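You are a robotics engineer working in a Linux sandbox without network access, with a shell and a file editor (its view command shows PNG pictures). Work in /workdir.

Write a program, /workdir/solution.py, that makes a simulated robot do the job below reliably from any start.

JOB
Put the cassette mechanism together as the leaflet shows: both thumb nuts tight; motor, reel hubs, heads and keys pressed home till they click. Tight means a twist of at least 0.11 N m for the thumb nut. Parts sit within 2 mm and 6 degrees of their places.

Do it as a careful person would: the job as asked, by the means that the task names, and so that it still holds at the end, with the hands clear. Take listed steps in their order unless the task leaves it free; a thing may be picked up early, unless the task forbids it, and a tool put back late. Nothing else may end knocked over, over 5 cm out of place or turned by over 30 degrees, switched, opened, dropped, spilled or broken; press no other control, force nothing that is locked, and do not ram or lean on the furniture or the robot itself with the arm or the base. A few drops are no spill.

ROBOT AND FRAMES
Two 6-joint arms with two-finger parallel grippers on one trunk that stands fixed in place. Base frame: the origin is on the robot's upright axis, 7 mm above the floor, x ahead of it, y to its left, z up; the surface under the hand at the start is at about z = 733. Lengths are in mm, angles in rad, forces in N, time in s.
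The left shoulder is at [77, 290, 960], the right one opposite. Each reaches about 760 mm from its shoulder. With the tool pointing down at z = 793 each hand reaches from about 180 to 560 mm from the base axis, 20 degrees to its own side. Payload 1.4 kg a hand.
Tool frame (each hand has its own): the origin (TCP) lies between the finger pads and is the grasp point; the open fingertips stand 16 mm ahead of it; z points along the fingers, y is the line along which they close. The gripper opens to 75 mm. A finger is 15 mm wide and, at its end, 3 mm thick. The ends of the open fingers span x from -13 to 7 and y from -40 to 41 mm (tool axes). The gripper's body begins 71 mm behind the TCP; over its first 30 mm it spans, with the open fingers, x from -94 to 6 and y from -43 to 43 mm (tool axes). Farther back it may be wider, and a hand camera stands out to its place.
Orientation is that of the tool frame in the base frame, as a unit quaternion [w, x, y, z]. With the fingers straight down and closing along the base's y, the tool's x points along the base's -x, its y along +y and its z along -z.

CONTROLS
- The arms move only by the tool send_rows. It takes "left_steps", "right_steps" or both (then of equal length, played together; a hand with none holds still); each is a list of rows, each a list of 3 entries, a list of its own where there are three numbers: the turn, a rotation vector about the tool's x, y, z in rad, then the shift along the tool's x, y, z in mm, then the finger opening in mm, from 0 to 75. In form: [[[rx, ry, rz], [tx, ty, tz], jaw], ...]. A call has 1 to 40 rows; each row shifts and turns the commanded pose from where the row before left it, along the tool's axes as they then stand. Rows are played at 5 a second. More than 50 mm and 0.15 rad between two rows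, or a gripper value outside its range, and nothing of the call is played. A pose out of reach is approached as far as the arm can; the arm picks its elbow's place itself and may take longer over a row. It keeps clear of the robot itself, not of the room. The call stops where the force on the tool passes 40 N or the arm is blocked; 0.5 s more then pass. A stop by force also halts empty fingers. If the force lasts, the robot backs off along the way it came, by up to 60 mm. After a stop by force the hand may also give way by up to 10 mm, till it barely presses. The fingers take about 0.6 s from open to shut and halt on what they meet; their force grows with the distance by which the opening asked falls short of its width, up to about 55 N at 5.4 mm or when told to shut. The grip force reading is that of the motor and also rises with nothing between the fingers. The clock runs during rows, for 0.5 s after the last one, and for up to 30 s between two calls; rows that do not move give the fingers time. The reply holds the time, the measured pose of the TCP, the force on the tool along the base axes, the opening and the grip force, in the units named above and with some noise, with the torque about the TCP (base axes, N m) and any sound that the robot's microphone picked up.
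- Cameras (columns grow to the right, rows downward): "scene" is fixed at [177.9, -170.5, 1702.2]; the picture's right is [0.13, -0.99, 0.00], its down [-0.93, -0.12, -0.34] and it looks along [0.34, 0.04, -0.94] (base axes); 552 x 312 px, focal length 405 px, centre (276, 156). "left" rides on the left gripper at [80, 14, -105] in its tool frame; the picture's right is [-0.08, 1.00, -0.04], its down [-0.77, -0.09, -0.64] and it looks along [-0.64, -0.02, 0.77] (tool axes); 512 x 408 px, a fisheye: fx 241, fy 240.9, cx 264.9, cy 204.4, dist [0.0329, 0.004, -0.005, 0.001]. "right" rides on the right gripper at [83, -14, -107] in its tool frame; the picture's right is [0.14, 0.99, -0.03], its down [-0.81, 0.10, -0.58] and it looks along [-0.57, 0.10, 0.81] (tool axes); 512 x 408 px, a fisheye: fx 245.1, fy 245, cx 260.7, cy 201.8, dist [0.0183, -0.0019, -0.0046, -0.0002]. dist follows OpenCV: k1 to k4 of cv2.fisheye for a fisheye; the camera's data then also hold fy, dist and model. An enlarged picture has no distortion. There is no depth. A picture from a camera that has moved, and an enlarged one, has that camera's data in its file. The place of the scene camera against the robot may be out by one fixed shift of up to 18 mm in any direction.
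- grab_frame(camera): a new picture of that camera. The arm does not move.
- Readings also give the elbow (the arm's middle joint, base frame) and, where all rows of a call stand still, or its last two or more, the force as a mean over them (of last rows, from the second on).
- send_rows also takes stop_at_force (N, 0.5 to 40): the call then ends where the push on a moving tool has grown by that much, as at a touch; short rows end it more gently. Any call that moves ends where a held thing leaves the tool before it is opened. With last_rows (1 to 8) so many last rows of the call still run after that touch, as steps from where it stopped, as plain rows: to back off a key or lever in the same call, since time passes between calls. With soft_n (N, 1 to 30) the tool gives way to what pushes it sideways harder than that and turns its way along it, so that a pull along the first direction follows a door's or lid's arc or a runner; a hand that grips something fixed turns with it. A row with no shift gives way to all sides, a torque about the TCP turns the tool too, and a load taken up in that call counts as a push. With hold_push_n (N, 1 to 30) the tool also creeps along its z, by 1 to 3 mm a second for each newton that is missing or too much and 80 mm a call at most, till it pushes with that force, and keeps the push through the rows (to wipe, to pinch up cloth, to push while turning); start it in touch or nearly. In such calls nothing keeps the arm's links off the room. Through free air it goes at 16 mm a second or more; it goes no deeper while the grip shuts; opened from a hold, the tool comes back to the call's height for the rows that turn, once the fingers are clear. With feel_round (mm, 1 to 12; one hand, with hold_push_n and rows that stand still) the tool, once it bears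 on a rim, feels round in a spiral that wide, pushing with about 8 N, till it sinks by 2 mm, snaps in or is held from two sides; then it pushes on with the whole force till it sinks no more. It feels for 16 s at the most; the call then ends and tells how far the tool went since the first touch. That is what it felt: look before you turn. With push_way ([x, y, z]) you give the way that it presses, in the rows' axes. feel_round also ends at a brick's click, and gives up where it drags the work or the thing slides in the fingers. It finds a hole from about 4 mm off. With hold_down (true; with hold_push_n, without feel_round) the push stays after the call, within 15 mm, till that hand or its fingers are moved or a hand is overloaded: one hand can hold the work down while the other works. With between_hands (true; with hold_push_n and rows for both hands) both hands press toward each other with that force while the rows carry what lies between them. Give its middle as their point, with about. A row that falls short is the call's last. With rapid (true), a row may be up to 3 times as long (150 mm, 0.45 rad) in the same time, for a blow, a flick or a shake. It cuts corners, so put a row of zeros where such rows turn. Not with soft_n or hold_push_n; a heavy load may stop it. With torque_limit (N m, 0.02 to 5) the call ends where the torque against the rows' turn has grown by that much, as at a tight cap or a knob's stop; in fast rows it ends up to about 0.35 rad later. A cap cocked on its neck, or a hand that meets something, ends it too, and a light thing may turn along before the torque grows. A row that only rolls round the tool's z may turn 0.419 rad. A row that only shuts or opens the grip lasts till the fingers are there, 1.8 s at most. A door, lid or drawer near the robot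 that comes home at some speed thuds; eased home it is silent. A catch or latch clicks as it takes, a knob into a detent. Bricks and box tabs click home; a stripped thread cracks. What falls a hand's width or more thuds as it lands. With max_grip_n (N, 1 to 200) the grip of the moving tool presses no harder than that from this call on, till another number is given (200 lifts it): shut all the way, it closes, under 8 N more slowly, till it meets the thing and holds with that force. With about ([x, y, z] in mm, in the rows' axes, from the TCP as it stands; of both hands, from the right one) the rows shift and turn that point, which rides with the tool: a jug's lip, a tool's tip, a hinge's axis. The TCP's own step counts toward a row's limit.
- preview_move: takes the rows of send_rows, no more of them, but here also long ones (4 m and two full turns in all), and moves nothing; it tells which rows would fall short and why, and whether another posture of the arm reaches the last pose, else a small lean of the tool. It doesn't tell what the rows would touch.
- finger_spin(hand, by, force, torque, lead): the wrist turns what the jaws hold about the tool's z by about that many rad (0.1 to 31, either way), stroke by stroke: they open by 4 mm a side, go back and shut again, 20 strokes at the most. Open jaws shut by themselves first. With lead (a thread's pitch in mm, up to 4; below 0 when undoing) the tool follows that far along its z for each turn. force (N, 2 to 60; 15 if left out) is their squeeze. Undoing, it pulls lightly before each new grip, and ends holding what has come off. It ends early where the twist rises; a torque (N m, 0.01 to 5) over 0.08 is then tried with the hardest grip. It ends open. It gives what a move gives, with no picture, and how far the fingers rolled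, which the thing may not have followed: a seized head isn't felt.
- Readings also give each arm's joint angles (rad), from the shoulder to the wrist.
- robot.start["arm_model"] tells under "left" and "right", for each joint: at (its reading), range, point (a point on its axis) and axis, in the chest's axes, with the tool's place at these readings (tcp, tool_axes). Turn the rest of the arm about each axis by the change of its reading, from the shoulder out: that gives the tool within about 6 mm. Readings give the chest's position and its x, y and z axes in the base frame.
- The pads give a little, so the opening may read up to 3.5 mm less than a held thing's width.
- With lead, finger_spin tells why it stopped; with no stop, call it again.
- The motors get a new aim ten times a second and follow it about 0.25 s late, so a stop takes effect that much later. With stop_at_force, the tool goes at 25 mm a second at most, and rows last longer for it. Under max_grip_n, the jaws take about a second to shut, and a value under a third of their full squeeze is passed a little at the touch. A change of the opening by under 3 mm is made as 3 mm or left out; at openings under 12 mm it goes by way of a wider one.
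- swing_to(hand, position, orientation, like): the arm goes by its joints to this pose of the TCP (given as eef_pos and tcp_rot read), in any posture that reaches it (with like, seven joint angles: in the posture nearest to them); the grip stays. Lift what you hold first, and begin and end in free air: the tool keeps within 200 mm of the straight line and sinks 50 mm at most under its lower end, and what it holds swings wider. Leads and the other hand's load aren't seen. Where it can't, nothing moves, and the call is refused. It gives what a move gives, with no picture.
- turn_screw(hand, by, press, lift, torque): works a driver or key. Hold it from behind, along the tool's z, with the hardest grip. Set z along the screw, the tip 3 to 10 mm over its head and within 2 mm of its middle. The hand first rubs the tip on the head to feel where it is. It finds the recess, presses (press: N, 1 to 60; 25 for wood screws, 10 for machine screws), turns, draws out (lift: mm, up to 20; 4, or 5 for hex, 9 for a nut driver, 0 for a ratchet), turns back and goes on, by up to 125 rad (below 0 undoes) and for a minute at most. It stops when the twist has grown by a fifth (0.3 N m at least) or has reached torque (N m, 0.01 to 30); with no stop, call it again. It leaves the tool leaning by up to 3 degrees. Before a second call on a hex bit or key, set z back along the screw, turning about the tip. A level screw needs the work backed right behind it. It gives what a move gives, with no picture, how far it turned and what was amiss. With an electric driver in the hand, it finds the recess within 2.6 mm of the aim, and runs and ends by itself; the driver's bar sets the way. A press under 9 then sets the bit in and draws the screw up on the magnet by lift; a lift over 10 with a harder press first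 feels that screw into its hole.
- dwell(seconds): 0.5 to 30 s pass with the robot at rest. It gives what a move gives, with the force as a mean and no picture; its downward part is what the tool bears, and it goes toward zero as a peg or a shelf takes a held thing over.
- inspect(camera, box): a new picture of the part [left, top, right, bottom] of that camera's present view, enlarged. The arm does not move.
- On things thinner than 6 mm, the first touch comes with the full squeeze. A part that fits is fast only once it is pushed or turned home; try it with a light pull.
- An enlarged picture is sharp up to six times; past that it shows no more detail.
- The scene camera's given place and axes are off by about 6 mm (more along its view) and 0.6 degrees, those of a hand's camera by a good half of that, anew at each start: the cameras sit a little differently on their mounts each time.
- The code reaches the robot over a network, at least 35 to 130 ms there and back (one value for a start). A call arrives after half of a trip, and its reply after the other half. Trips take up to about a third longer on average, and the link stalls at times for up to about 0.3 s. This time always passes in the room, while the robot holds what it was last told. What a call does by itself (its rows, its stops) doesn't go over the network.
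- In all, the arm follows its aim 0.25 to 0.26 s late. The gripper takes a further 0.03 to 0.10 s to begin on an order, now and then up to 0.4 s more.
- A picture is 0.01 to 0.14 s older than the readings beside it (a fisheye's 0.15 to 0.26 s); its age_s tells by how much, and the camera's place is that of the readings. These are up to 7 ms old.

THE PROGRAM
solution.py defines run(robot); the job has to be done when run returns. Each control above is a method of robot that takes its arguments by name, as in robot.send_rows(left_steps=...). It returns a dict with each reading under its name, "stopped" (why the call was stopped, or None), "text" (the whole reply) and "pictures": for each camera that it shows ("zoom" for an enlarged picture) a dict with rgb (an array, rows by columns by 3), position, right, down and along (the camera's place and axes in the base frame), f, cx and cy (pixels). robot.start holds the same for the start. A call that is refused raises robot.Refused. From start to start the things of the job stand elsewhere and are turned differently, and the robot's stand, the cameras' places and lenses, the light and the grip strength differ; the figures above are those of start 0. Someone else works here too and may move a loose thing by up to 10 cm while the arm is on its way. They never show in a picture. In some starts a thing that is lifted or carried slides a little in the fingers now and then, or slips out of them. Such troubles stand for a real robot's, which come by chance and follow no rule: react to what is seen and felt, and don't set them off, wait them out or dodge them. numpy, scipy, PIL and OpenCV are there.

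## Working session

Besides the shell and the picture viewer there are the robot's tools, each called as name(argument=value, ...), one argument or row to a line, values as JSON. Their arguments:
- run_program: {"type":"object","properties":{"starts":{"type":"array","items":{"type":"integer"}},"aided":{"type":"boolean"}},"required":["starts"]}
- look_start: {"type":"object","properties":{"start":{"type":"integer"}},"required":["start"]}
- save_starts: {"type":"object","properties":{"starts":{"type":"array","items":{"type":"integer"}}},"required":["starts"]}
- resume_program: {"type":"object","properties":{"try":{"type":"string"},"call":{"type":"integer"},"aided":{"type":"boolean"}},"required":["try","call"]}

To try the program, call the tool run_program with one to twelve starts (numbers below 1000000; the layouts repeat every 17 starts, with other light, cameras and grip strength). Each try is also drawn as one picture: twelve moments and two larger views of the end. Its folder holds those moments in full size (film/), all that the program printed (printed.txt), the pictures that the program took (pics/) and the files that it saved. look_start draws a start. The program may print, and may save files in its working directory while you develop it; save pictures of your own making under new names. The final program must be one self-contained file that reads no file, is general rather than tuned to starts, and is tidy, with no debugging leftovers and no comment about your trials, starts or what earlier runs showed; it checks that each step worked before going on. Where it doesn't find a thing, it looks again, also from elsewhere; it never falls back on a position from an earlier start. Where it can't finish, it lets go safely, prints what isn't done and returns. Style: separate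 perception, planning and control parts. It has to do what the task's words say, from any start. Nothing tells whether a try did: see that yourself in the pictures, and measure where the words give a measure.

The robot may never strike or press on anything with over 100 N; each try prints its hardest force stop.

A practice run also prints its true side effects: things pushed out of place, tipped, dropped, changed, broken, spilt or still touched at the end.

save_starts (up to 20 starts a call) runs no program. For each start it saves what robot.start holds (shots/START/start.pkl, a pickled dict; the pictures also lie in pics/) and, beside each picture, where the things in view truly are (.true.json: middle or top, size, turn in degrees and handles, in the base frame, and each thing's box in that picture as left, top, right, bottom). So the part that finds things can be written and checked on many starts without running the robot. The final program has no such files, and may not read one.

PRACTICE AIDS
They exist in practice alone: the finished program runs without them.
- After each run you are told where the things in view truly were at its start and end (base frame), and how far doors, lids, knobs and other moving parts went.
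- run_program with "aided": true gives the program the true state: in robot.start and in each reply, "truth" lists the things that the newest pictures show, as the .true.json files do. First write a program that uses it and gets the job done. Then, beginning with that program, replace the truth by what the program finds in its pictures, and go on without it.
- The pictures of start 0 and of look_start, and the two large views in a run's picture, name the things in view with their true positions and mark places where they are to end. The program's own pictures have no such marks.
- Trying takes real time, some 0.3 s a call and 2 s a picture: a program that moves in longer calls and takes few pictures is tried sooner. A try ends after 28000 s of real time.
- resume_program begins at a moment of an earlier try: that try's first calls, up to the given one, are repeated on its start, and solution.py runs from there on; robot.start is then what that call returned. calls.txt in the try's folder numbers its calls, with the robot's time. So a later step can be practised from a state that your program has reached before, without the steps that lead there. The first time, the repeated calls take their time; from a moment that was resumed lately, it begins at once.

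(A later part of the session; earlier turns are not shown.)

```bash
cd /workdir; cat src/s10_geometry.py src/s15_kinematics.py src/s20_shapes.py
```

```text
import copy
import itertools
from collections import namedtuple

import cv2
import numpy as np
from scipy.optimize import least_squares
from scipy.spatial.transform import Rotation

# =====================================================================================
# GEOMETRY
# =====================================================================================

EX, EY, EZ = np.eye(3)
DEG = np.pi / 180


def unit(v):
    v = np.asarray(v, float)
    return v / (np.linalg.norm(v, axis=-1, keepdims=True) + 1e-12)


def rot(vector):
    """Rotation matrix of a rotation vector."""
    return cv2.Rodrigues(np.asarray(vector, float))[0]


def rotvec(matrix):
    return Rotation.from_matrix(matrix[..., :3, :3]).as_rotvec()


def pose(rotation=None, position=(0, 0, 0)):
    out = np.eye(4)
    if rotation is not None:
        out[:3, :3] = rotation
    out[:3, 3] = position
    return out


def shift(x, y=None, z=None):
    return pose(None, x if y is None else (x, y, z))


def turn(vector, about=(0, 0, 0)):
    """The motion that turns by a rotation vector about a point."""
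    rotation = rot(vector)
    return pose(rotation, about - rotation @ np.asarray(about, float))


def inv(frame):
    return pose(frame[:3, :3].T, -frame[:3, :3].T @ frame[:3, 3])


def apply(frame, points):
    return np.asarray(points, float) @ frame[:3, :3].T + frame[:3, 3]


def nudge(frame, step):
    """The frame after a step [turn, shift] along its own axes."""
    return frame @ pose(rot(step[:3]), step[3:6])


def step_between(frame, other):
    """The step [turn, shift], along the axes of frame, that leads to other."""
    change = inv(frame) @ other
    return np.r_[rotvec(change), change[:3, 3]]


def angle_between(a, b):
    return np.arccos(np.clip(np.dot(unit(a), unit(b)), -1, 1))


def swing(a, b):
    """The shortest rotation vector that takes direction a to direction b."""
    axis = np.cross(a, b)
    if np.linalg.norm(axis) < 1e-9:
        axis = np.cross(a, EX if abs(unit(a)[0]) < 0.9 else EY)
    return unit(axis) * angle_between(a, b)


def wrap(angle):
    return (angle + np.pi) % (2 * np.pi) - np.pi


def heading(vector):
    return np.arctan2(vector[1], vector[0])


# =====================================================================================
# KINEMATICS. Joints: azimuth, three pitches, wrist swing, roll; the same for both arms.
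# =====================================================================================

SIDES = {"left": 1, "right": -1}
ARM_BASE = {hand: np.array([60.0, 300.0 * side, 960.0]) for hand, side in SIDES.items()}
JOINT_AXES = (2, 1, 1, 1, 0, 2)
LINKS = np.array([[20, 0, 0], [0, 0, 264], [-60, 0, 245], [0, 0, 73.8], [0, 0, 0], [44, 0, 166.5]])
JOINT_LOW = np.array([-1.9, -1.2, 0.42, -1.5, -1.45, -2.02])
JOINT_HIGH = np.array([1.9, 2.0, 2.95, 1.5, 1.45, 2.02])


def link_frames(hand, joints):
    """The frames at the far ends of the six links (the last is the tool's), for any array of postures."""
    joints = np.asarray(joints, float)
    frame, frames = shift(ARM_BASE[hand]), []
    for k, axis in enumerate(JOINT_AXES):
        a, b = (axis + 1) % 3, (axis + 2) % 3
        step = np.tile(np.eye(4), joints.shape[:-1] + (1, 1))
        step[..., a, a] = step[..., b, b] = np.cos(joints[..., k])
        step[..., b, a] = np.sin(joints[..., k])
        step[..., a, b] = -step[..., b, a]
        step[..., :3, 3] = step[..., :3, :3] @ LINKS[k]
        frame = frame @ step
        frames.append(frame)
    return frames


def forward(hand, joints):
    return link_frames(hand, joints)[-1]


def backward(hand, tools):
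    """Joints for any array of tool frames; out of reach, the elbow comes out below its range."""
    rotation = tools[..., :3, :3]
    wrist = tools[..., :3, 3] - rotation @ LINKS[5] - ARM_BASE[hand]
    azimuth = np.arctan2(wrist[..., 1], wrist[..., 0])
    cos, sin = np.cos(azimuth)[..., None], np.sin(azimuth)[..., None]
    outward = cos * rotation[..., 0, :] + sin * rotation[..., 1, :]
    sideways = cos * rotation[..., 1, :] - sin * rotation[..., 0, :]
    pitch = np.arctan2(outward[..., 2], rotation[..., 2, 2]) % (2 * np.pi)
    out = np.hypot(wrist[..., 0], wrist[..., 1]) - LINKS[0, 0] - LINKS[3, 2] * np.sin(pitch)
    up = wrist[..., 2] - LINKS[3, 2] * np.cos(pitch)
    upper, lower = np.linalg.norm(LINKS[1:3], axis=1)
    stretch = (out ** 2 + up ** 2 - upper ** 2 - lower ** 2) / (2 * upper * lower)
    bend = np.arccos(np.clip(stretch, -1, 1))
    shoulder = np.arctan2(out, up) - np.arctan2(lower * np.sin(bend), upper + lower * np.cos(bend))
    elbow = bend - np.arctan2(LINKS[2, 0], LINKS[2, 2]) - np.maximum(stretch - 1, 0)
    return np.stack([azimuth, shoulder, elbow, pitch - shoulder - elbow,
                     -np.arcsin(np.clip(sideways[..., 2], -1, 1)),
                     np.arctan2(sideways[..., 0], sideways[..., 1])], -1)


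def joint_room(joints):
    """How far (rad) the tightest joint is from the end of its range; below 0 beyond it."""
    return np.minimum(joints - JOINT_LOW, JOINT_HIGH - joints).min(-1)


# =====================================================================================
# SHAPES: things as unions of convex solids
# =====================================================================================

# Two rings of corners, joined by side faces. style: "sharp", "smooth" (side edges show only
# as an outline), "print" (a flat mark) or "hidden" (hides what is behind it, has no edges).
Solid = namedtuple("Solid", "low high colour style")


def circle(radius, sides=32, at=(0, 0), phase=0.0):
    angles = phase + np.arange(sides) * 2 * np.pi / sides
    return np.c_[np.cos(angles), np.sin(angles)] * radius + at


def oblong(length, width, at=(0, 0), corner=0.0):
    signs = np.array([[1, 1], [-1, 1], [-1, -1], [1, -1]])
    middles = signs * (length / 2 - corner, width / 2 - corner) + at
    if not corner:
        return middles
    return np.vstack([circle(corner, 16, m, k * np.pi / 2)[:5] for k, m in enumerate(middles)])


def loft(outline, bottom, top, colour, upper=None, style="sharp"):
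    upper = outline if upper is None else upper
    ones = np.ones(len(outline))
    return Solid(np.c_[outline, bottom * ones], np.c_[upper, top * ones], colour, style)


def drum(radius, bottom, top, colour, at=(0, 0), upper=None, sides=32):
    upper = radius if upper is None else upper
    return loft(circle(radius, sides, at), bottom, top, colour, circle(upper, sides, at), "smooth")


def mark(outline, height, colour):
    return loft(np.asarray(outline, float), height - 0.02, height + 0.02, colour, style="print")


def moved(solid, frame):
    return solid._replace(low=apply(frame, solid.low), high=apply(frame, solid.high))


def underside(outline, height, colour):
    return moved(mark(outline, -height, colour), turn(np.pi * EX))


class Model:
    """A thing's solids, prepared for drawing, for tests of sight and for fitting its edges."""

    def __init__(self, solids, spacing=1.0):
        self.solids = solids
        self.corners = np.vstack([np.vstack([s.low, s.high]) for s in solids])
        self.faces, owners, edges, base = [], [], [], 0
        for number, solid in enumerate(solids):
            n, first = len(solid.low), len(self.faces)
            low, high = base + np.arange(n), base + n + np.arange(n)
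            for i in range(n):
                j = (i + 1) % n
                self.faces.append([low[i], low[j], high[j], high[i]])
                if solid.style == "print":
                    edges.append((high[i], high[j], first + n + 1, first + n + 1, 1, number))
                elif solid.style != "hidden":
                    edges.append((low[i], low[j], first + i, first + n, 1, number))
                    edges.append((high[i], high[j], first + i, first + n + 1, 1, number))
                    edges.append((low[j], high[j], first + i, first + j, solid.style == "sharp", number))
            self.faces += [list(low[::-1]), list(high)]
            owners += [number] * (n + 2)
            base += 2 * n
        self.owner = np.array(owners)
        self.first_face = np.searchsorted(self.owner, np.arange(len(solids)))
        rings = [self.corners[face] for face in self.faces]
        self.face_middle = np.array([ring.mean(0) for ring in rings])
        self.normals = unit([np.cross(ring, np.roll(ring, -1, 0)).sum(0) for ring in rings])
        self.offsets = (self.normals * self.face_middle).sum(1)
        self.middle = (self.corners.min(0) + self.corners.max(0)) / 2
        self.radius = np.linalg.norm(self.corners - self.middle, axis=1).max()
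        self._sample_edges(np.array(edges, int).reshape(-1, 6), spacing)

    def _sample_edges(self, edges, spacing):
        """Spread points along the edges; drop those buried in, or flush with, another solid."""
        lengths = np.linalg.norm(self.corners[edges[:, 1]] - self.corners[edges[:, 0]], axis=1)
        counts = np.maximum(1, np.round(lengths / spacing)).astype(int)
        share = np.concatenate([(np.arange(n) + 0.5) / n for n in counts] + [[]])
        lengths, edges = np.repeat(lengths / counts, counts), np.repeat(edges, counts, 0)
        start, end = self.corners[edges[:, 0]], self.corners[edges[:, 1]]
        points = start + share[:, None] * (end - start)
        one, other = self.normals[edges[:, 2]], self.normals[edges[:, 3]]
        printed = edges[:, 2] == edges[:, 3]
        cosine = (one * other).sum(1, keepdims=True)
        over_one = self.contains(points + 0.06 * (one - unit(other - cosine * one)))
        over_other = self.contains(points + 0.06 * (other - unit(one - cosine * other)))
        beyond = self.contains(points + 0.06 * (one + other))
        keep = printed | ~(over_one | over_other) | ((over_one ^ over_other) & beyond)
        edges[over_one & ~printed, 2] = edges[over_one & ~printed, 3]
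        edges[over_other & ~printed, 3] = edges[over_other & ~printed, 2]
        self.edges, self.share, self.lengths = edges[keep], share[keep], lengths[keep]
        self.points, self.tangents = points[keep], unit(end - start)[keep]

    def contains(self, points):
        outside = points @ self.normals.T > self.offsets
        inside = ~np.logical_or.reduceat(outside, self.first_face, axis=1)
        return inside[:, [s.style != "print" for s in self.solids]].any(1)

    def scaled(self, factor):
        twin = copy.copy(self)
        for name in ("corners", "face_middle", "offsets", "middle", "radius", "points", "lengths"):
            setattr(twin, name, getattr(self, name) * factor)
        return twin

    def keeping(self, chosen):
        """The model with only these of its edge points."""
        twin = copy.copy(self)
        for name in ("edges", "share", "lengths", "points", "tangents"):
            setattr(twin, name, getattr(self, name)[chosen])
        return twin

    def hides(self, eye, points, margin=0.0):
        """Which points the solids, grown by margin, hide from the eye (all in the model's frame)."""
        rays = (points - eye).astype(np.float32)
        rate = rays @ self.normals.T.astype(np.float32)
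        room = (self.offsets + margin - self.normals @ eye).astype(np.float32)
        rate[rate == 0] = 1e-9
        crossing = room / rate
        enter = np.maximum.reduceat(np.where(rate < 0, crossing, 0), self.first_face, axis=1)
        leave = np.minimum.reduceat(np.where(rate > 0, crossing, 1), self.first_face, axis=1)
        return (enter < leave).any(1)

    def visible_edges(self, eye, most=None):
        """Numbers of the edge points that an eye (in the model's frame) sees."""
        facing = self.normals @ eye > self.offsets
        one, other = facing[self.edges[:, 2]], facing[self.edges[:, 3]]
        chosen = np.flatnonzero((one != other) | (one & (self.edges[:, 4] == 1)))
        if most and len(chosen) > most:
            chosen = chosen[np.argsort(chosen * 0.6180339887 % 1)[:most]]
        return chosen[~self.hides(eye, self.points[chosen], -0.04)]
```

```bash
cd /workdir; cat src/s30_things.py src/s40_fitting.py
```

```text
# =====================================================================================
# THE THINGS OF THE JOB, at full size. Chassis axes: x right, y to the back, z up, from the
# plate's top between the reel spindles. A part's origin is the middle of the face it sits on.
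# =====================================================================================

SPINDLES = [(-21.25, 0), (21.25, 0)]
POSTS = [(-56, 8), (50, 16)]
CAM_PIN, IDLER_PIN, FLYWHEEL_PIN, ROLLER_PIN = (-42.05, -26.5), (48.3, -9.9), (80.05, -30.45), (30, -52)
MOTOR_RING = (91.75, 19.8)
HEAD_SLOTS = [(-30, -52), (0, -52)]
KEY_STEMS = [(-46 + 28 * k, -86) for k in range(4)]
CHASSIS_MIDDLE = np.array([19.9, -28.8, 0])


def pin(at, bottom, top, radius=2.0, colour="steel"):
    return [drum(radius, bottom, top - 1.6, colour, at, sides=16),
            drum(radius, top - 1.6, top, colour, at, radius - 1, sides=16)]


def blade(at, bottom, top, colour):
    return [loft(oblong(7.9, 2.8, at), bottom, top - 1.5, colour),
            loft(oblong(7.9, 2.8, at), top - 1.5, top, colour, oblong(7.4, 1.4, at))]


def chassis_solids():
    solids = [loft(oblong(192, 140.5, CHASSIS_MIDDLE[:2]), -5.4, -0.5, "black"),
              loft(oblong(84.2, 19.3, (0, -52.5), 2.4), 0, 8.1, "steel", style="smooth"),
              drum(17.6, 0, 7, "black", MOTOR_RING, sides=48), mark(circle(15.4, 48, MOTOR_RING), 7, "black")]
    solids += [mark(oblong(8.4, 3.2, at), 8.1, "black") for at in HEAD_SLOTS]
    for at in KEY_STEMS:
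        solids += [loft(oblong(14, 14, at), 0, 3, "steel")] + blade(at, 3, 11.45, "steel")
    for at in SPINDLES:
        solids += pin(at, 0, 27.3)
    for at in (CAM_PIN, IDLER_PIN, FLYWHEEL_PIN):
        solids += pin(at, 0, 13.6)
    for at in POSTS:
        solids += [loft(circle(4.55, 6, at, np.pi / 6), 0, 14.75, "brass")] + pin(at, 14.75, 25.9, 2.35, "brass")
    return solids + pin(ROLLER_PIN, 8.1, 20.3)


def toothed(count, root, tip, height, colour):
    tooth = loft(np.array([[tip, -0.48], [tip, 0.48], [root - 0.3, 1], [root - 0.3, -1]]), 0, height, colour)
    return [drum(root, 0, height, colour, sides=2 * count)] + [
        moved(tooth, turn(2 * np.pi * k / count * EZ)) for k in range(count)]


def boss(bottom, colour):
    return [drum(5.48, bottom, 13, colour), mark(circle(2.15, 24), 13, "hole"), underside(circle(2.9, 24), 0, "hole")]


def gear_solids(count, colour, plain):
    radius = count / 2
    disc = [drum(radius + 0.35, 0, 3.45, colour)] if plain else toothed(count, radius - 0.1, radius + 0.8, 3.45, colour)
    return disc + boss(3.45, colour)


def nut_solids(plain):
    body = [drum(9.25, 0, 12, "brass")] if plain else toothed(20, 8.72, 9.6, 12, "brass")
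    return body + [mark(circle(2.74, 24), 12, "hole"), underside(circle(3.4, 24), 0, "hole")]


def motor_solids():
    return [drum(15, 0, 22, "steel", sides=48), drum(15, 22, 23, "steel", upper=14, sides=48),
            mark(circle(13, 48), 23, "orange"), drum(4.55, 23, 28, "brass")]


def hub_solids(plain):
    splines = [moved(loft(oblong(11, 1.47), 2, 11, "black"), turn(k * np.pi / 3 * EZ)) for k in range(3)]
    return [drum(8.5, 0, 2, "black"), drum(5.0 if plain else 4.64, 2, 12.7, "black"),
            drum(4.64, 12.7, 15, "black", upper=3)] + ([] if plain else splines)


def roller_solids():
    rings = [(circle(3.72, 24), "brass"), (circle(2.88, 24), "hole")]
    return [drum(7, 0, 11, "black")] + [f(ring, z, colour) for ring, colour in rings for f, z in ((mark, 11), (underside, 0))]


def head_solids(width, colour):
    face = np.array([[-2, -6], [2, -6], [2, 3], [1, 5.3], [0, 6], [-1, 5.3], [-2, 3]]) * (width / 4, 1)
    return [loft(face, 0, 12, colour), mark(oblong(3.1, 4.1, (0, 3.3)), 12, "black"),
            loft(oblong(8, 3.05), -5.08, 0, "brass"), loft(oblong(6.2, 1.2), -6, -5.08, "brass", oblong(8, 3.05))]


def arrow(back, tip, width):
    return [[tip, 0], [back, width / 2], [back, -width / 2]]


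def key_solids(colour, signs, ink="white"):
    return [loft(oblong(22, 20, corner=1.5), 0, 9, colour, style="smooth"), loft(oblong(22, 20), 9, 12.8, colour),
            loft(oblong(22, 20), 12.8, 14, colour, oblong(19.6, 17.6))] + [mark(sign, 14, ink) for sign in signs]


# A finger's sections in the tool's frame: z, x of the back edge, and y of the inner and outer faces.
FINGER = np.array([[15.2, -7.2, -0.08, 3.0], [-11.3, -29.1, 0.72, 7.73], [-38.8, -54.7, 2.6, 19.24]])
FINGER_FRONT = 6.5


def finger_model(opening):
    solids = []
    for side in (1, -1):
        rings = [(np.array([[FINGER_FRONT, inner], [FINGER_FRONT, outer - 0.6], [FINGER_FRONT - 0.6, outer],
                            [back, outer], [back, inner]]) + (0, opening / 2))[::side] * (1, side)
                 for _, back, inner, outer in FINGER]
        solids += [loft(rings[k + 1], FINGER[k + 1, 0], FINGER[k, 0], "black", rings[k], "smooth") for k in (0, 1)]
    model = Model(solids, 0.7)
    return model.keeping((np.abs(model.tangents[:, 2]) > 0.1) | (model.points[:, 2] > 14))


# =====================================================================================
# PERCEPTION: fitting models to pictures
# =====================================================================================

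Fit = namedtuple("Fit", "frame support count error information scale")


class View:
    """An undistorted picture, with the camera's frame (x right, y down, z along)."""

    def __init__(self, picture, frame):
        self.rgb = picture["rgb"]
        self.focal = picture["f"]
        self.centre = np.array([picture["cx"], picture["cy"]]) - 0.5
        self.size = np.array(self.rgb.shape[1::-1])
        self.frame = frame
        self.screens = []  # (model, frame, margin) of what may stand before the thing looked at
        self._slopes = {}

    @property
    def eye(self):
        return self.frame[:3, 3]

    def project(self, points):
        local = (np.asarray(points, float) - self.eye) @ self.frame[:3, :3]
        return local[..., :2] / np.maximum(local[..., 2:], 1e-3) * self.focal + self.centre

    def rays(self, pixels):
        flat = (np.asarray(pixels, float) - self.centre) / self.focal
        return np.concatenate([flat, np.ones_like(flat[..., :1])], -1) @ self.frame[:3, :3].T

    def on_level(self, pixels, height):
        rays = self.rays(pixels)
        return self.eye + rays * (height - self.eye[2]) / np.minimum(rays[..., 2:], -1e-3)

    def shows(self, pixels, border=3):
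        return ((pixels > border) & (pixels < self.size - 1 - border)).all(-1)

    def pixels_per_mm(self, point):
        return self.focal / max((point - self.eye) @ self.frame[:3, 2], 1.0)

    def screened(self, points):
        hidden = np.zeros(len(points), bool)
        sight = unit(points - self.eye)
        for model, frame, margin in self.screens:
            middle = apply(frame, model.middle) - self.eye
            near = ~hidden & (middle @ middle - (sight @ middle) ** 2 < (model.radius + margin) ** 2)
            if near.any():
                back = inv(frame)
                hidden[near] = model.hides(apply(back, self.eye), apply(back, points[near]), margin)
        return hidden

    def slopes(self, blur):
        """Colour gradients along x and y, with dark tones stretched, and their noise level."""
        if blur not in self._slopes:
            tones = cv2.GaussianBlur(18 * np.sqrt(self.rgb.astype(np.float32) + 12), (0, 0), blur)
            across = cv2.Sobel(tones, cv2.CV_32F, 1, 0, scale=blur / 8)
            down = cv2.Sobel(tones, cv2.CV_32F, 0, 1, scale=blur / 8)
            noise = np.median(np.linalg.norm(across[::5, ::5], axis=2))
            self._slopes[blur] = across, down, max(noise, 0.25)
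        return self._slopes[blur]

    def edge_profiles(self, pixels, normals, steps, blur):
        """Strength, in noise levels, of edges that run square to the normals, at steps along them."""
        across, down, noise = self.slopes(blur)
        at = (pixels[:, None] + normals[:, None] * steps[:, None]).astype(np.float32)
        gx, gy = (cv2.remap(g, at[..., 0], at[..., 1], cv2.INTER_LINEAR) for g in (across, down))
        nx, ny = normals.astype(np.float32).T[:, :, None, None]
        square = ((gx * nx + gy * ny) ** 2).sum(2)
        askew = ((gy * nx - gx * ny) ** 2).sum(2)
        return np.sqrt(square) * (square / (square + askew + 1e-9)) ** 2 / noise


def outline(view, model, frame, most=None):
    """Visible edge points of a model: their numbers, pixels, picture normals and lengths (px)."""
    chosen = model.visible_edges(apply(inv(frame), view.eye), most)
    points = apply(frame, model.points[chosen])
    pixels = view.project(points)
    keep = view.shows(pixels)
    keep[keep] = ~view.screened(points[keep])
    chosen, points, pixels = chosen[keep], points[keep], pixels[keep]
    run = (view.project(points + 0.01 * model.tangents[chosen] @ frame[:3, :3].T) - pixels) * 100
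    return chosen, pixels, unit(run)[:, ::-1] * (1, -1), np.linalg.norm(run, axis=1) * model.lengths[chosen]


def nearest_edges(view, pixels, normals, reach):
    """Offset along each normal to the likeliest edge within reach, and the belief in it (0..1)."""
    blur = 0.9 if reach < 7 else 1.6
    steps = np.linspace(-reach - 1, reach + 1, 2 * int(min(reach + 4, 30)) + 1)
    profile = view.edge_profiles(pixels, normals, steps, blur)
    before, here, after = profile[:, :-2], profile[:, 1:-1], profile[:, 2:]
    belief = here ** 2 / (here ** 2 + 16) * ((here >= before) & (here > after) & (here > 2))
    best = (belief * here ** 0.15 * np.exp(-1.5 * (steps[1:-1] / reach) ** 2)).argmax(1)
    pick = np.arange(len(pixels)), best
    bend = np.minimum(before[pick] - 2 * here[pick] + after[pick], -1e-6)
    return steps[best + 1] + 0.5 * (before[pick] - after[pick]) / bend * (steps[1] - steps[0]), belief[pick]


def stiffness(turns, shifts):
    """Information matrix of a guess that is good to so many rad and mm along the thing's axes."""
    return np.diag(1 / np.r_[np.broadcast_to(turns, 3), np.broadcast_to(shifts, 3)] ** 2)


def edge_equations(view, model, frame, reach, most):
    """For each edge point: how a step [turn, shift, growth] moves it, its offset, belief and weight."""
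    chosen, pixels, normals, lengths = outline(view, model, frame, most)
    if len(chosen) < 3:
        return np.zeros((0, 7)), np.zeros(0), np.zeros(0), np.zeros(0)
    offsets, belief = nearest_edges(view, pixels, normals, reach)
    relative = inv(view.frame) @ frame
    own = model.points[chosen]
    local = apply(relative, own)
    pull = np.c_[normals, -(normals * local[:, :2]).sum(1) / local[:, 2]] * (view.focal / local[:, 2:])
    pull = pull @ relative[:3, :3]
    rows = np.c_[np.cross(own, pull), pull, (own * pull).sum(1)]
    return rows, np.where(belief > 0, offsets, 0), belief, np.minimum(lengths / 4, 1)


def fit(views, model, frame, prior, reaches=(8, 5, 3, 2, 2), anchor=None, most=700, resize=False):
    """Pull a model's edges onto those of the views; prior ties the pose to the anchor."""
    anchor = frame if anchor is None else anchor
    tie = np.zeros((7, 7))
    tie[:6, :6], tie[6, 6] = prior, 1e2 if resize else 1e14
    scale, result = 1.0, Fit(frame, 0.0, 0, 9.0, prior, 1.0)
    for reach in reaches:
        sized = model.scaled(scale) if resize else model
        rows, offsets, belief, size = (np.concatenate(column) for column in zip(
            *[edge_equations(view, sized, frame, reach, most) for view in views]))
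        if len(rows) < 12:
            return result._replace(support=0.0)
        back = np.r_[step_between(frame, anchor), 0]
        step = np.zeros(7)
        for width in np.array([0.8, 0.5, 0.3, 0.25]) * reach:
            weight = belief * size / (1 + ((offsets - rows @ step) / width) ** 2) ** 2 / (0.4 * reach) ** 2
            information = (rows.T * weight) @ rows + tie
            step = np.linalg.solve(information, (rows.T * weight) @ offsets + tie @ back)
        frame, scale = nudge(frame, step), scale * (1 + step[6])
        left = offsets - rows @ step
        agree = belief * size * np.exp(-0.5 * (left / 1.2) ** 2)
        result = Fit(frame, agree.sum() / size.sum(), agree.sum(),
                     np.sqrt((agree * left ** 2).sum() / (agree.sum() + 1e-9)), information[:6, :6], scale)
    return result


class EdgeMap:
    """Coarse maps of edges by direction around a point, for trying many poses quickly."""

    DIRECTIONS, SIZE = 12, 192

    def __init__(self, view, point, cell):
        self.view = view
        self.pitch = max(1.0, cell * view.pixels_per_mm(point))
        self.corner = view.project(point) - self.pitch * self.SIZE / 2
        across, down, noise = view.slopes(0.9 if self.pitch < 2.5 else 1.6)
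        xx, xy, yy = (across * across).sum(2), (across * down).sum(2), (down * down).sum(2)
        strength = (xx + yy) / (xx + yy + 30 * noise ** 2)
        grow = np.ones((int(self.pitch * 1.5) | 1,) * 2, np.uint8)
        grid = np.c_[np.eye(2) * self.pitch, self.corner]
        maps = []
        for angle in np.arange(self.DIRECTIONS) * np.pi / self.DIRECTIONS:
            c, s = float(np.cos(angle)), float(np.sin(angle))
            share = (c * c * xx + 2 * c * s * xy + s * s * yy) / (xx + yy + 1e-6)
            coarse = cv2.warpAffine(cv2.dilate(strength * cv2.pow(share, 6), grow), grid, (self.SIZE,) * 2,
                                    flags=cv2.WARP_INVERSE_MAP | cv2.INTER_LINEAR)
            maps.append(cv2.GaussianBlur(coarse, (0, 0), 0.8))
        self.maps = np.array(maps)
        self.maps -= 0.5 * self.maps.mean(0)

    def place(self, model, frame, span):
        """The best level shift of a model by up to span cells: (score, shifted frame)."""
        _, pixels, normals, lengths = outline(self.view, model, frame, 260)
        cells = np.round((pixels - self.corner) / self.pitch).astype(int) - span
        usable = ((cells >= 0) & (cells < self.SIZE - 2 * span)).all(1)
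        if usable.sum() < 15:
            return -1.0, frame
        direction = np.round(heading(normals.T) / np.pi * self.DIRECTIONS).astype(int) % self.DIRECTIONS
        windows = np.lib.stride_tricks.sliding_window_view(self.maps, (2 * span + 1,) * 2, (1, 2))
        weights = (lengths[usable] / lengths.sum()).astype(np.float32)
        scores = np.tensordot(weights, windows[direction[usable], cells[usable, 1], cells[usable, 0]], 1)
        row, column = np.unravel_index(scores.argmax(), scores.shape)
        middle = apply(frame, model.middle)
        aim = self.view.project(middle) + self.pitch * np.array([column - span, row - span])
        return scores.max(), shift(self.view.on_level(aim, middle[2]) - middle) @ frame

    def best(self, model, frames, span, count):
        placed = sorted((self.place(model, frame, span) for frame in frames), key=lambda p: -p[0])
        return placed[:count]
```

```bash
cd /workdir; cat src/s45_calibration.py exp/lib1.py tools/load.py tools/mk.sh
```

```text
# =====================================================================================
# PERCEPTION: where the hands truly are
# =====================================================================================

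# What the motors tell of an arm: its joints, and the side (-1..1) of its play that each lies on.
Posture = namedtuple("Posture", "joints play")
Sighting = namedtuple("Sighting", "hand posture seen")  # seen: the chassis, at unit scale, from the camera


def gravity_torques(hand, joints):
    """Rough torques (N m) of the arm's own weight on its joints."""
    frames = link_frames(hand, joints)
    pivots = [ARM_BASE[hand]] + [frame[..., :3, 3] for frame in frames[:5]]
    middles = [(a + b) / 2 for a, b in zip(pivots, pivots[1:])] + [(frames[5] @ (-40, 0, -105, 1))[..., :3]]
    weights = 0.00981 * np.array([0, 1.5, 1.0, 0.45, 0.4, 0.7])
    torques = []
    for k, axis in enumerate(JOINT_AXES):
        lever = sum(w * (middle - pivots[k]) for w, middle in zip(weights[k:], middles[k:]))
        torques.append(lever[..., 0] * frames[k][..., 1, axis] - lever[..., 1] * frames[k][..., 0, axis])
    return np.stack(torques, -1)


class Calibration:
    """The arms' errors, the cameras' seats, and the chassis' place and scale, from sightings of it."""

    # Rows: joint offsets, sag for each N m, play (all in degrees), the camera's seat (degrees, mm).
    UNITS = np.array([[DEG] * 6] * 3 + [[DEG] * 3 + [1] * 3])
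    USUAL = UNITS * [[0] * 6, [0, 0.06, 0.04, 0.5, 1.1, 0], [-0.12, -0.03, 0, -0.01, -0.03, -0.05], [0] * 6]
    SPREAD = UNITS * [[1, 0.7, 0.7, 2.5, 2.5, 3.5], [1e-3, 0.05, 0.08, 0.4, 0.4, 0.1],
                      [0.04, 0.02, 0.02, 0.02, 0.02, 0.02], [0.25] * 3 + [4] * 3]

    def __init__(self, mounts):
        self.given_mounts = mounts
        self.errors = {hand: self.USUAL.copy() for hand in SIDES}
        self.chassis, self.scale = np.eye(4), 0.96
        self.sightings = []
        self.finger_fits = {}

    def mount(self, hand):
        """The camera's frame in the tool's."""
        return nudge(self.given_mounts[hand], self.errors[hand][3])

    def true_joints(self, hand, posture):
        offsets, sag, play = self.errors[hand][:3]
        return posture.joints + offsets + sag * gravity_torques(hand, posture.joints) + play * posture.play

    def tool(self, hand, posture):
        return forward(hand, self.true_joints(hand, posture))

    def motor_joints(self, hand, tools):
        """What the motors read when the tool truly is at these frames."""
        wanted = backward(hand, tools)
        return 2 * wanted - self.true_joints(hand, Posture(wanted, 0.0))

    def add(self, hand, posture, seen):
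        self.sightings.append(Sighting(hand, posture, pose(seen[:3, :3], seen[:3, 3] / self.scale)))

    def solve(self):
        stacks = {}
        for hand in SIDES:
            own = [s for s in self.sightings if s.hand == hand]
            if own:
                stacks[hand] = (Posture(*np.swapaxes([s.posture for s in own], 0, 1)), np.array([s.seen for s in own]))

        def misfit(x):
            self.chassis, self.scale = pose(rot(x[3] * DEG * EZ), x[:3]), x[4] / 100
            self.errors = dict(zip(SIDES, self.USUAL + self.SPREAD * x[5:].reshape(2, 4, 6)))
            terms = [x[5:], [(self.scale - 0.96) / 0.05]]
            for hand, (postures, seen) in stacks.items():
                seen = seen.copy()
                seen[:, :3, 3] *= self.scale
                off = shift(-CHASSIS_MIDDLE) @ inv(self.chassis) @ self.tool(hand, postures) @ self.mount(hand)
                off = off @ seen @ shift(CHASSIS_MIDDLE)
                doubt = 0.3 + np.linalg.norm(seen[:, :3, 3], axis=1, keepdims=True) / 1000
                scaled = np.c_[rotvec(off) / 0.007 / doubt, off[:, :3, 3] / doubt].ravel()
                terms.append(scaled / (1 + (scaled / 3) ** 2) ** 0.3)
            for hand, (seen, root) in self.finger_fits.items():
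                terms.append(root @ step_between(seen, inv(self.mount(hand))))
            return np.concatenate(terms)

        start = np.r_[self.chassis[:3, 3], heading(self.chassis[:3, 0]) / DEG, self.scale * 100,
                      np.ravel([(self.errors[hand] - self.USUAL) / self.SPREAD for hand in SIDES])]
        misfit(least_squares(misfit, start, method="lm", ftol=1e-4, x_scale=1.0).x)


import pickle, time
DOWN=np.diag([-1.,1,-1])
def tool(p,yaw,tilt=0.,side=0.,roll=0.): return pose(rot([0,0,yaw])@rot([0,-tilt,0])@rot([side,0,0])@DOWN@rot([0,0,roll]),p)
def azim(h,p): return np.arctan2(p[1]-300*SIDES[h],p[0]-60)
def camframe(p):
    R=np.c_[p['right'],p['down'],p['along']]; u,_,vt=np.linalg.svd(R)
    return pose(u@vt,p['position'])
def fish(pic,P):
    d=np.asarray(P,float)-pic['position']; x,y,z=d@pic['right'],d@pic['down'],d@pic['along']
    if 'dist' not in pic: return np.stack([pic['cx']+pic['f']*x/z,pic['cy']+pic['f']*y/z],-1)
    r=np.hypot(x,y)+1e-9; th=np.arctan2(r,z); k=pic['dist']; td=th*(1+k[0]*th**2+k[1]*th**4+k[2]*th**6+k[3]*th**8)
    return np.stack([pic['cx']+pic['f']*td*x/r,pic['cy']+pic['fy']*td*y/r],-1)
class B:
    def __init__(s,robot):
        s.robot=robot; s.r=robot.start; s.jaw={'left':75,'right':75}; s.log=[]; s.moves=[]
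        s.mount={h:inv(s.T(h))@camframe(robot.start['pictures'][h]) for h in SIDES}
        s.cmd={h:s.T(h) for h in SIDES}; s.last={h:np.zeros(6) for h in SIDES}
    def T(s,h):
        q=s.r[h+'_tcp_rot']; return pose(Rotation.from_quat(list(q[1:])+[q[0]]).as_matrix(),s.r[h+'_eef_pos'])
    def play(s,h,Ts,**k):
        rows=[]
        for T in Ts:
            st=step_between(s.cmd[h],T); rows.append([list(st[:3]),list(st[3:]),s.jaw[h]]); s.cmd[h]=T
        s.r=s.robot.send_rows(**{h+'_steps':rows},**k)
        if s.r['stopped'] or 'reach' in s.r['text']: print('stopped',s.r['stopped'],[l for l in s.r['text'].split('\n') if 'reach' in l]); s.cmd[h]=s.T(h)
    def go(s,h,T,jaw=None,tail=1):
        if jaw is not None: s.jaw[h]=jaw
        a,b=backward(h,s.cmd[h]),backward(h,T); s.last[h]=b-a
        for n in range(1,40):
            Ts=forward(h,a+(b-a)*np.linspace(0,1,n+1)[:,None])
            st=np.array([step_between(x,y) for x,y in zip(Ts,Ts[1:])])
            if np.linalg.norm(st[:,:3],axis=1).max()<.14 and np.linalg.norm(st[:,3:],axis=1).max()<45: break
        s.play(h,list(Ts[1:])+[Ts[-1]]*tail)
    def cam(s,h):
        p=dict(s.robot.start['pictures'][h])
        if h!='scene':
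            C=s.T(h)@s.mount[h]; p.update(position=C[:3,3],right=C[:3,0],down=C[:3,1],along=C[:3,2])
        return p
    def rec(s,h,r,tag):
        p=list(r['pictures'].values())[0]
        s.log.append(dict(tag=tag,hand=h,pic=p,truth=r.get('truth'),cmd=s.cmd.get(h),last=s.last.get(h),r={k:v for k,v in s.r.items() if k not in('pictures','text')}))
        return p
    def zoom(s,h,P,rad,tag=''):
        c=s.cam(h); u=fish(c,P); a=c['f']*np.arctan(rad/np.linalg.norm(P-c['position']))
        H,W=c['rgb'].shape[:2]
        box=[int(max(0,u[0]-a)),int(max(0,u[1]-a)),int(min(W,u[0]+a)),int(min(H,u[1]+a))]
        try: return s.rec(h,s.robot.inspect(camera=h,box=box),tag)
        except s.robot.Refused as e: print('refused',box,e)
    def grab(s,h,tag=''): return s.rec(h,s.robot.grab_frame(camera=h),tag)
    def save(s): pickle.dump(s.log,open('log.pkl','wb'))
def find_board(pics):
    res=5.; g=np.arange(-750,750,res); X,Y=np.meshgrid(450+g,g); P=np.stack([X,Y,X*0+745],-1)
    tot=np.zeros(X.shape,np.float32); cnt=tot.copy()
    for p in pics:
        u=fish(p,P).astype(np.float32); im=cv2.remap(p['rgb'].astype(np.float32),u[...,0],u[...,1],cv2.INTER_LINEAR)
        ok=(im.sum(2)>90)&((P-p['position'])@p['along']>50)
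        gr=np.log((im[...,1]+10)/(im[...,0]+10)); gr=np.clip(gr-np.median(gr[ok]),0,.25)
        tot+=gr*ok; cnt+=ok
    G=tot/np.maximum(cnt,1); best=(-9,)
    n=len(g)
    for a in range(-75,76,2):
        M=cv2.getRotationMatrix2D((n/2,n/2),a,1); R=cv2.warpAffine(G,M,(n,n))
        box=lambda w,h: cv2.boxFilter(R,-1,(int(w/res)|1,int(h/res)|1),normalize=False)
        S=2*box(290,695)-box(370,775)-2*box(135,185)
        _,v,_,loc=cv2.minMaxLoc(S)
        if v>best[0]:
            q=cv2.invertAffineTransform(M)@[loc[0],loc[1],1]; best=(v,450-750+q[0]*res,-750+q[1]*res,a)
    return best[1:]
import glob, os, sys, pickle, time
os.environ.setdefault('OPENBLAS_NUM_THREADS','1')
for _f in sorted(glob.glob('/workdir/src/s*.py')):
    exec(compile(open(_f).read(),_f,'exec'))
np.set_printoptions(precision=2,suppress=True,linewidth=170)
def camframe(p):
    R=np.c_[p['right'],p['down'],p['along']]; u,_,vt=np.linalg.svd(R)
    return pose(u@vt,p['position'])
def draw(view,items,sc=1.0,crop=None,text=''):
    im=cv2.resize(view.rgb[...,::-1].copy(),None,fx=sc,fy=sc,interpolation=cv2.INTER_CUBIC)
    for k,(m,T) in enumerate(items):
        c,px,n,l=outline(view,m,T)
        for p in (px+.5)*sc-.5:
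            x,y=int(round(p[0])),int(round(p[1]))
            if 0<=x<im.shape[1] and 0<=y<im.shape[0]: im[y,x]=[(255,0,255),(255,255,0),(0,0,255)][k%3]
    if crop is not None:
        c,h=crop; im=cv2.getRectSubPix(im,(h,h),tuple(map(float,np.round(np.array(c)*sc)+.5*(h%2==0))))
    cv2.putText(im,text,(3,12),0,0.42,(0,255,255),1)
    return im
def mont(ims,cols,out='/tmp/m.png'):
    h=max(i.shape[0] for i in ims); w=max(i.shape[1] for i in ims)
    M=np.zeros(((len(ims)+cols-1)//cols*h,cols*w,3),np.uint8)
    for k,i in enumerate(ims): M[k//cols*h:k//cols*h+i.shape[0],k%cols*w:k%cols*w+i.shape[1]]=i
    cv2.imwrite(out,M)
def bundle(build,par,views,frames,fixed=(),spacing=1.0,reaches=(6,4,3,2,2),sig=1.0,scale=1.0,prior=None):
    """refine shape parameters with a free pose per view"""
    names=[k for k in par if k not in fixed]; par=dict(par); frames=list(frames)
    sc=np.broadcast_to(scale,len(views))
    corners=lambda p: np.vstack([np.vstack([s.low,s.high]) for s in build(**p)])
    for reach in reaches:
        m0=Model(build(**par),spacing); V0=corners(par)
        dV=np.stack([(corners({**par,k:par[k]+1e-3})-V0)/1e-3 for k in names],-1)
        n=len(names); blocks=[]
        for v,T,s in zip(views,frames,sc):
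            m=m0.scaled(s)
            ch=outline(v,m,T)[0]
            rows,off,bel,size=edge_equations(v,m,T,reach,None)
            dP=(dV[m.edges[ch,0]]*(1-m.share[ch,None,None])+dV[m.edges[ch,1]]*m.share[ch,None,None])*s
            blocks.append((np.einsum('ij,ijk->ik',rows[:,3:6],dP),rows[:,:6],off,bel*size))
        x=np.zeros(n+6*len(views))
        for width in np.array([.8,.5,.3,.25])*reach:
            H=np.zeros((len(x),len(x))); g=np.zeros(len(x)); H[:n,:n]=np.eye(n)/sig**2
            for i,(A,B,off,w) in enumerate(blocks):
                idx=np.r_[:n,n+6*i:n+6*i+6]; J=np.c_[A,B]
                ww=w/(1+((off-J@x[idx])/width)**2)**2/(0.3*reach)**2
                H[np.ix_(idx,idx)]+=(J.T*ww)@J; g[idx]+=(J.T*ww)@off
                H[np.ix_(idx[n:],idx[n:])]+=stiffness(.1,10) if prior is None else prior
            x=np.linalg.solve(H,g)
        for k,d in zip(names,x): par[k]+=d
        frames=[nudge(T,x[n+6*i:n+6*i+6]) for i,T in enumerate(frames)]
    sd=np.sqrt(np.diag(np.linalg.inv(H)))[:n]
    print(', '.join(f'{k}={par[k]:.2f}'+('' if s<.06 else f'(±{s:.2f})') for k,s in zip(names,sd)))
    return par,frames
#!/bin/bash
cd /workdir; cat src/s*.py "$@" > solution.py; python3 -m py_compile solution.py; date
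```

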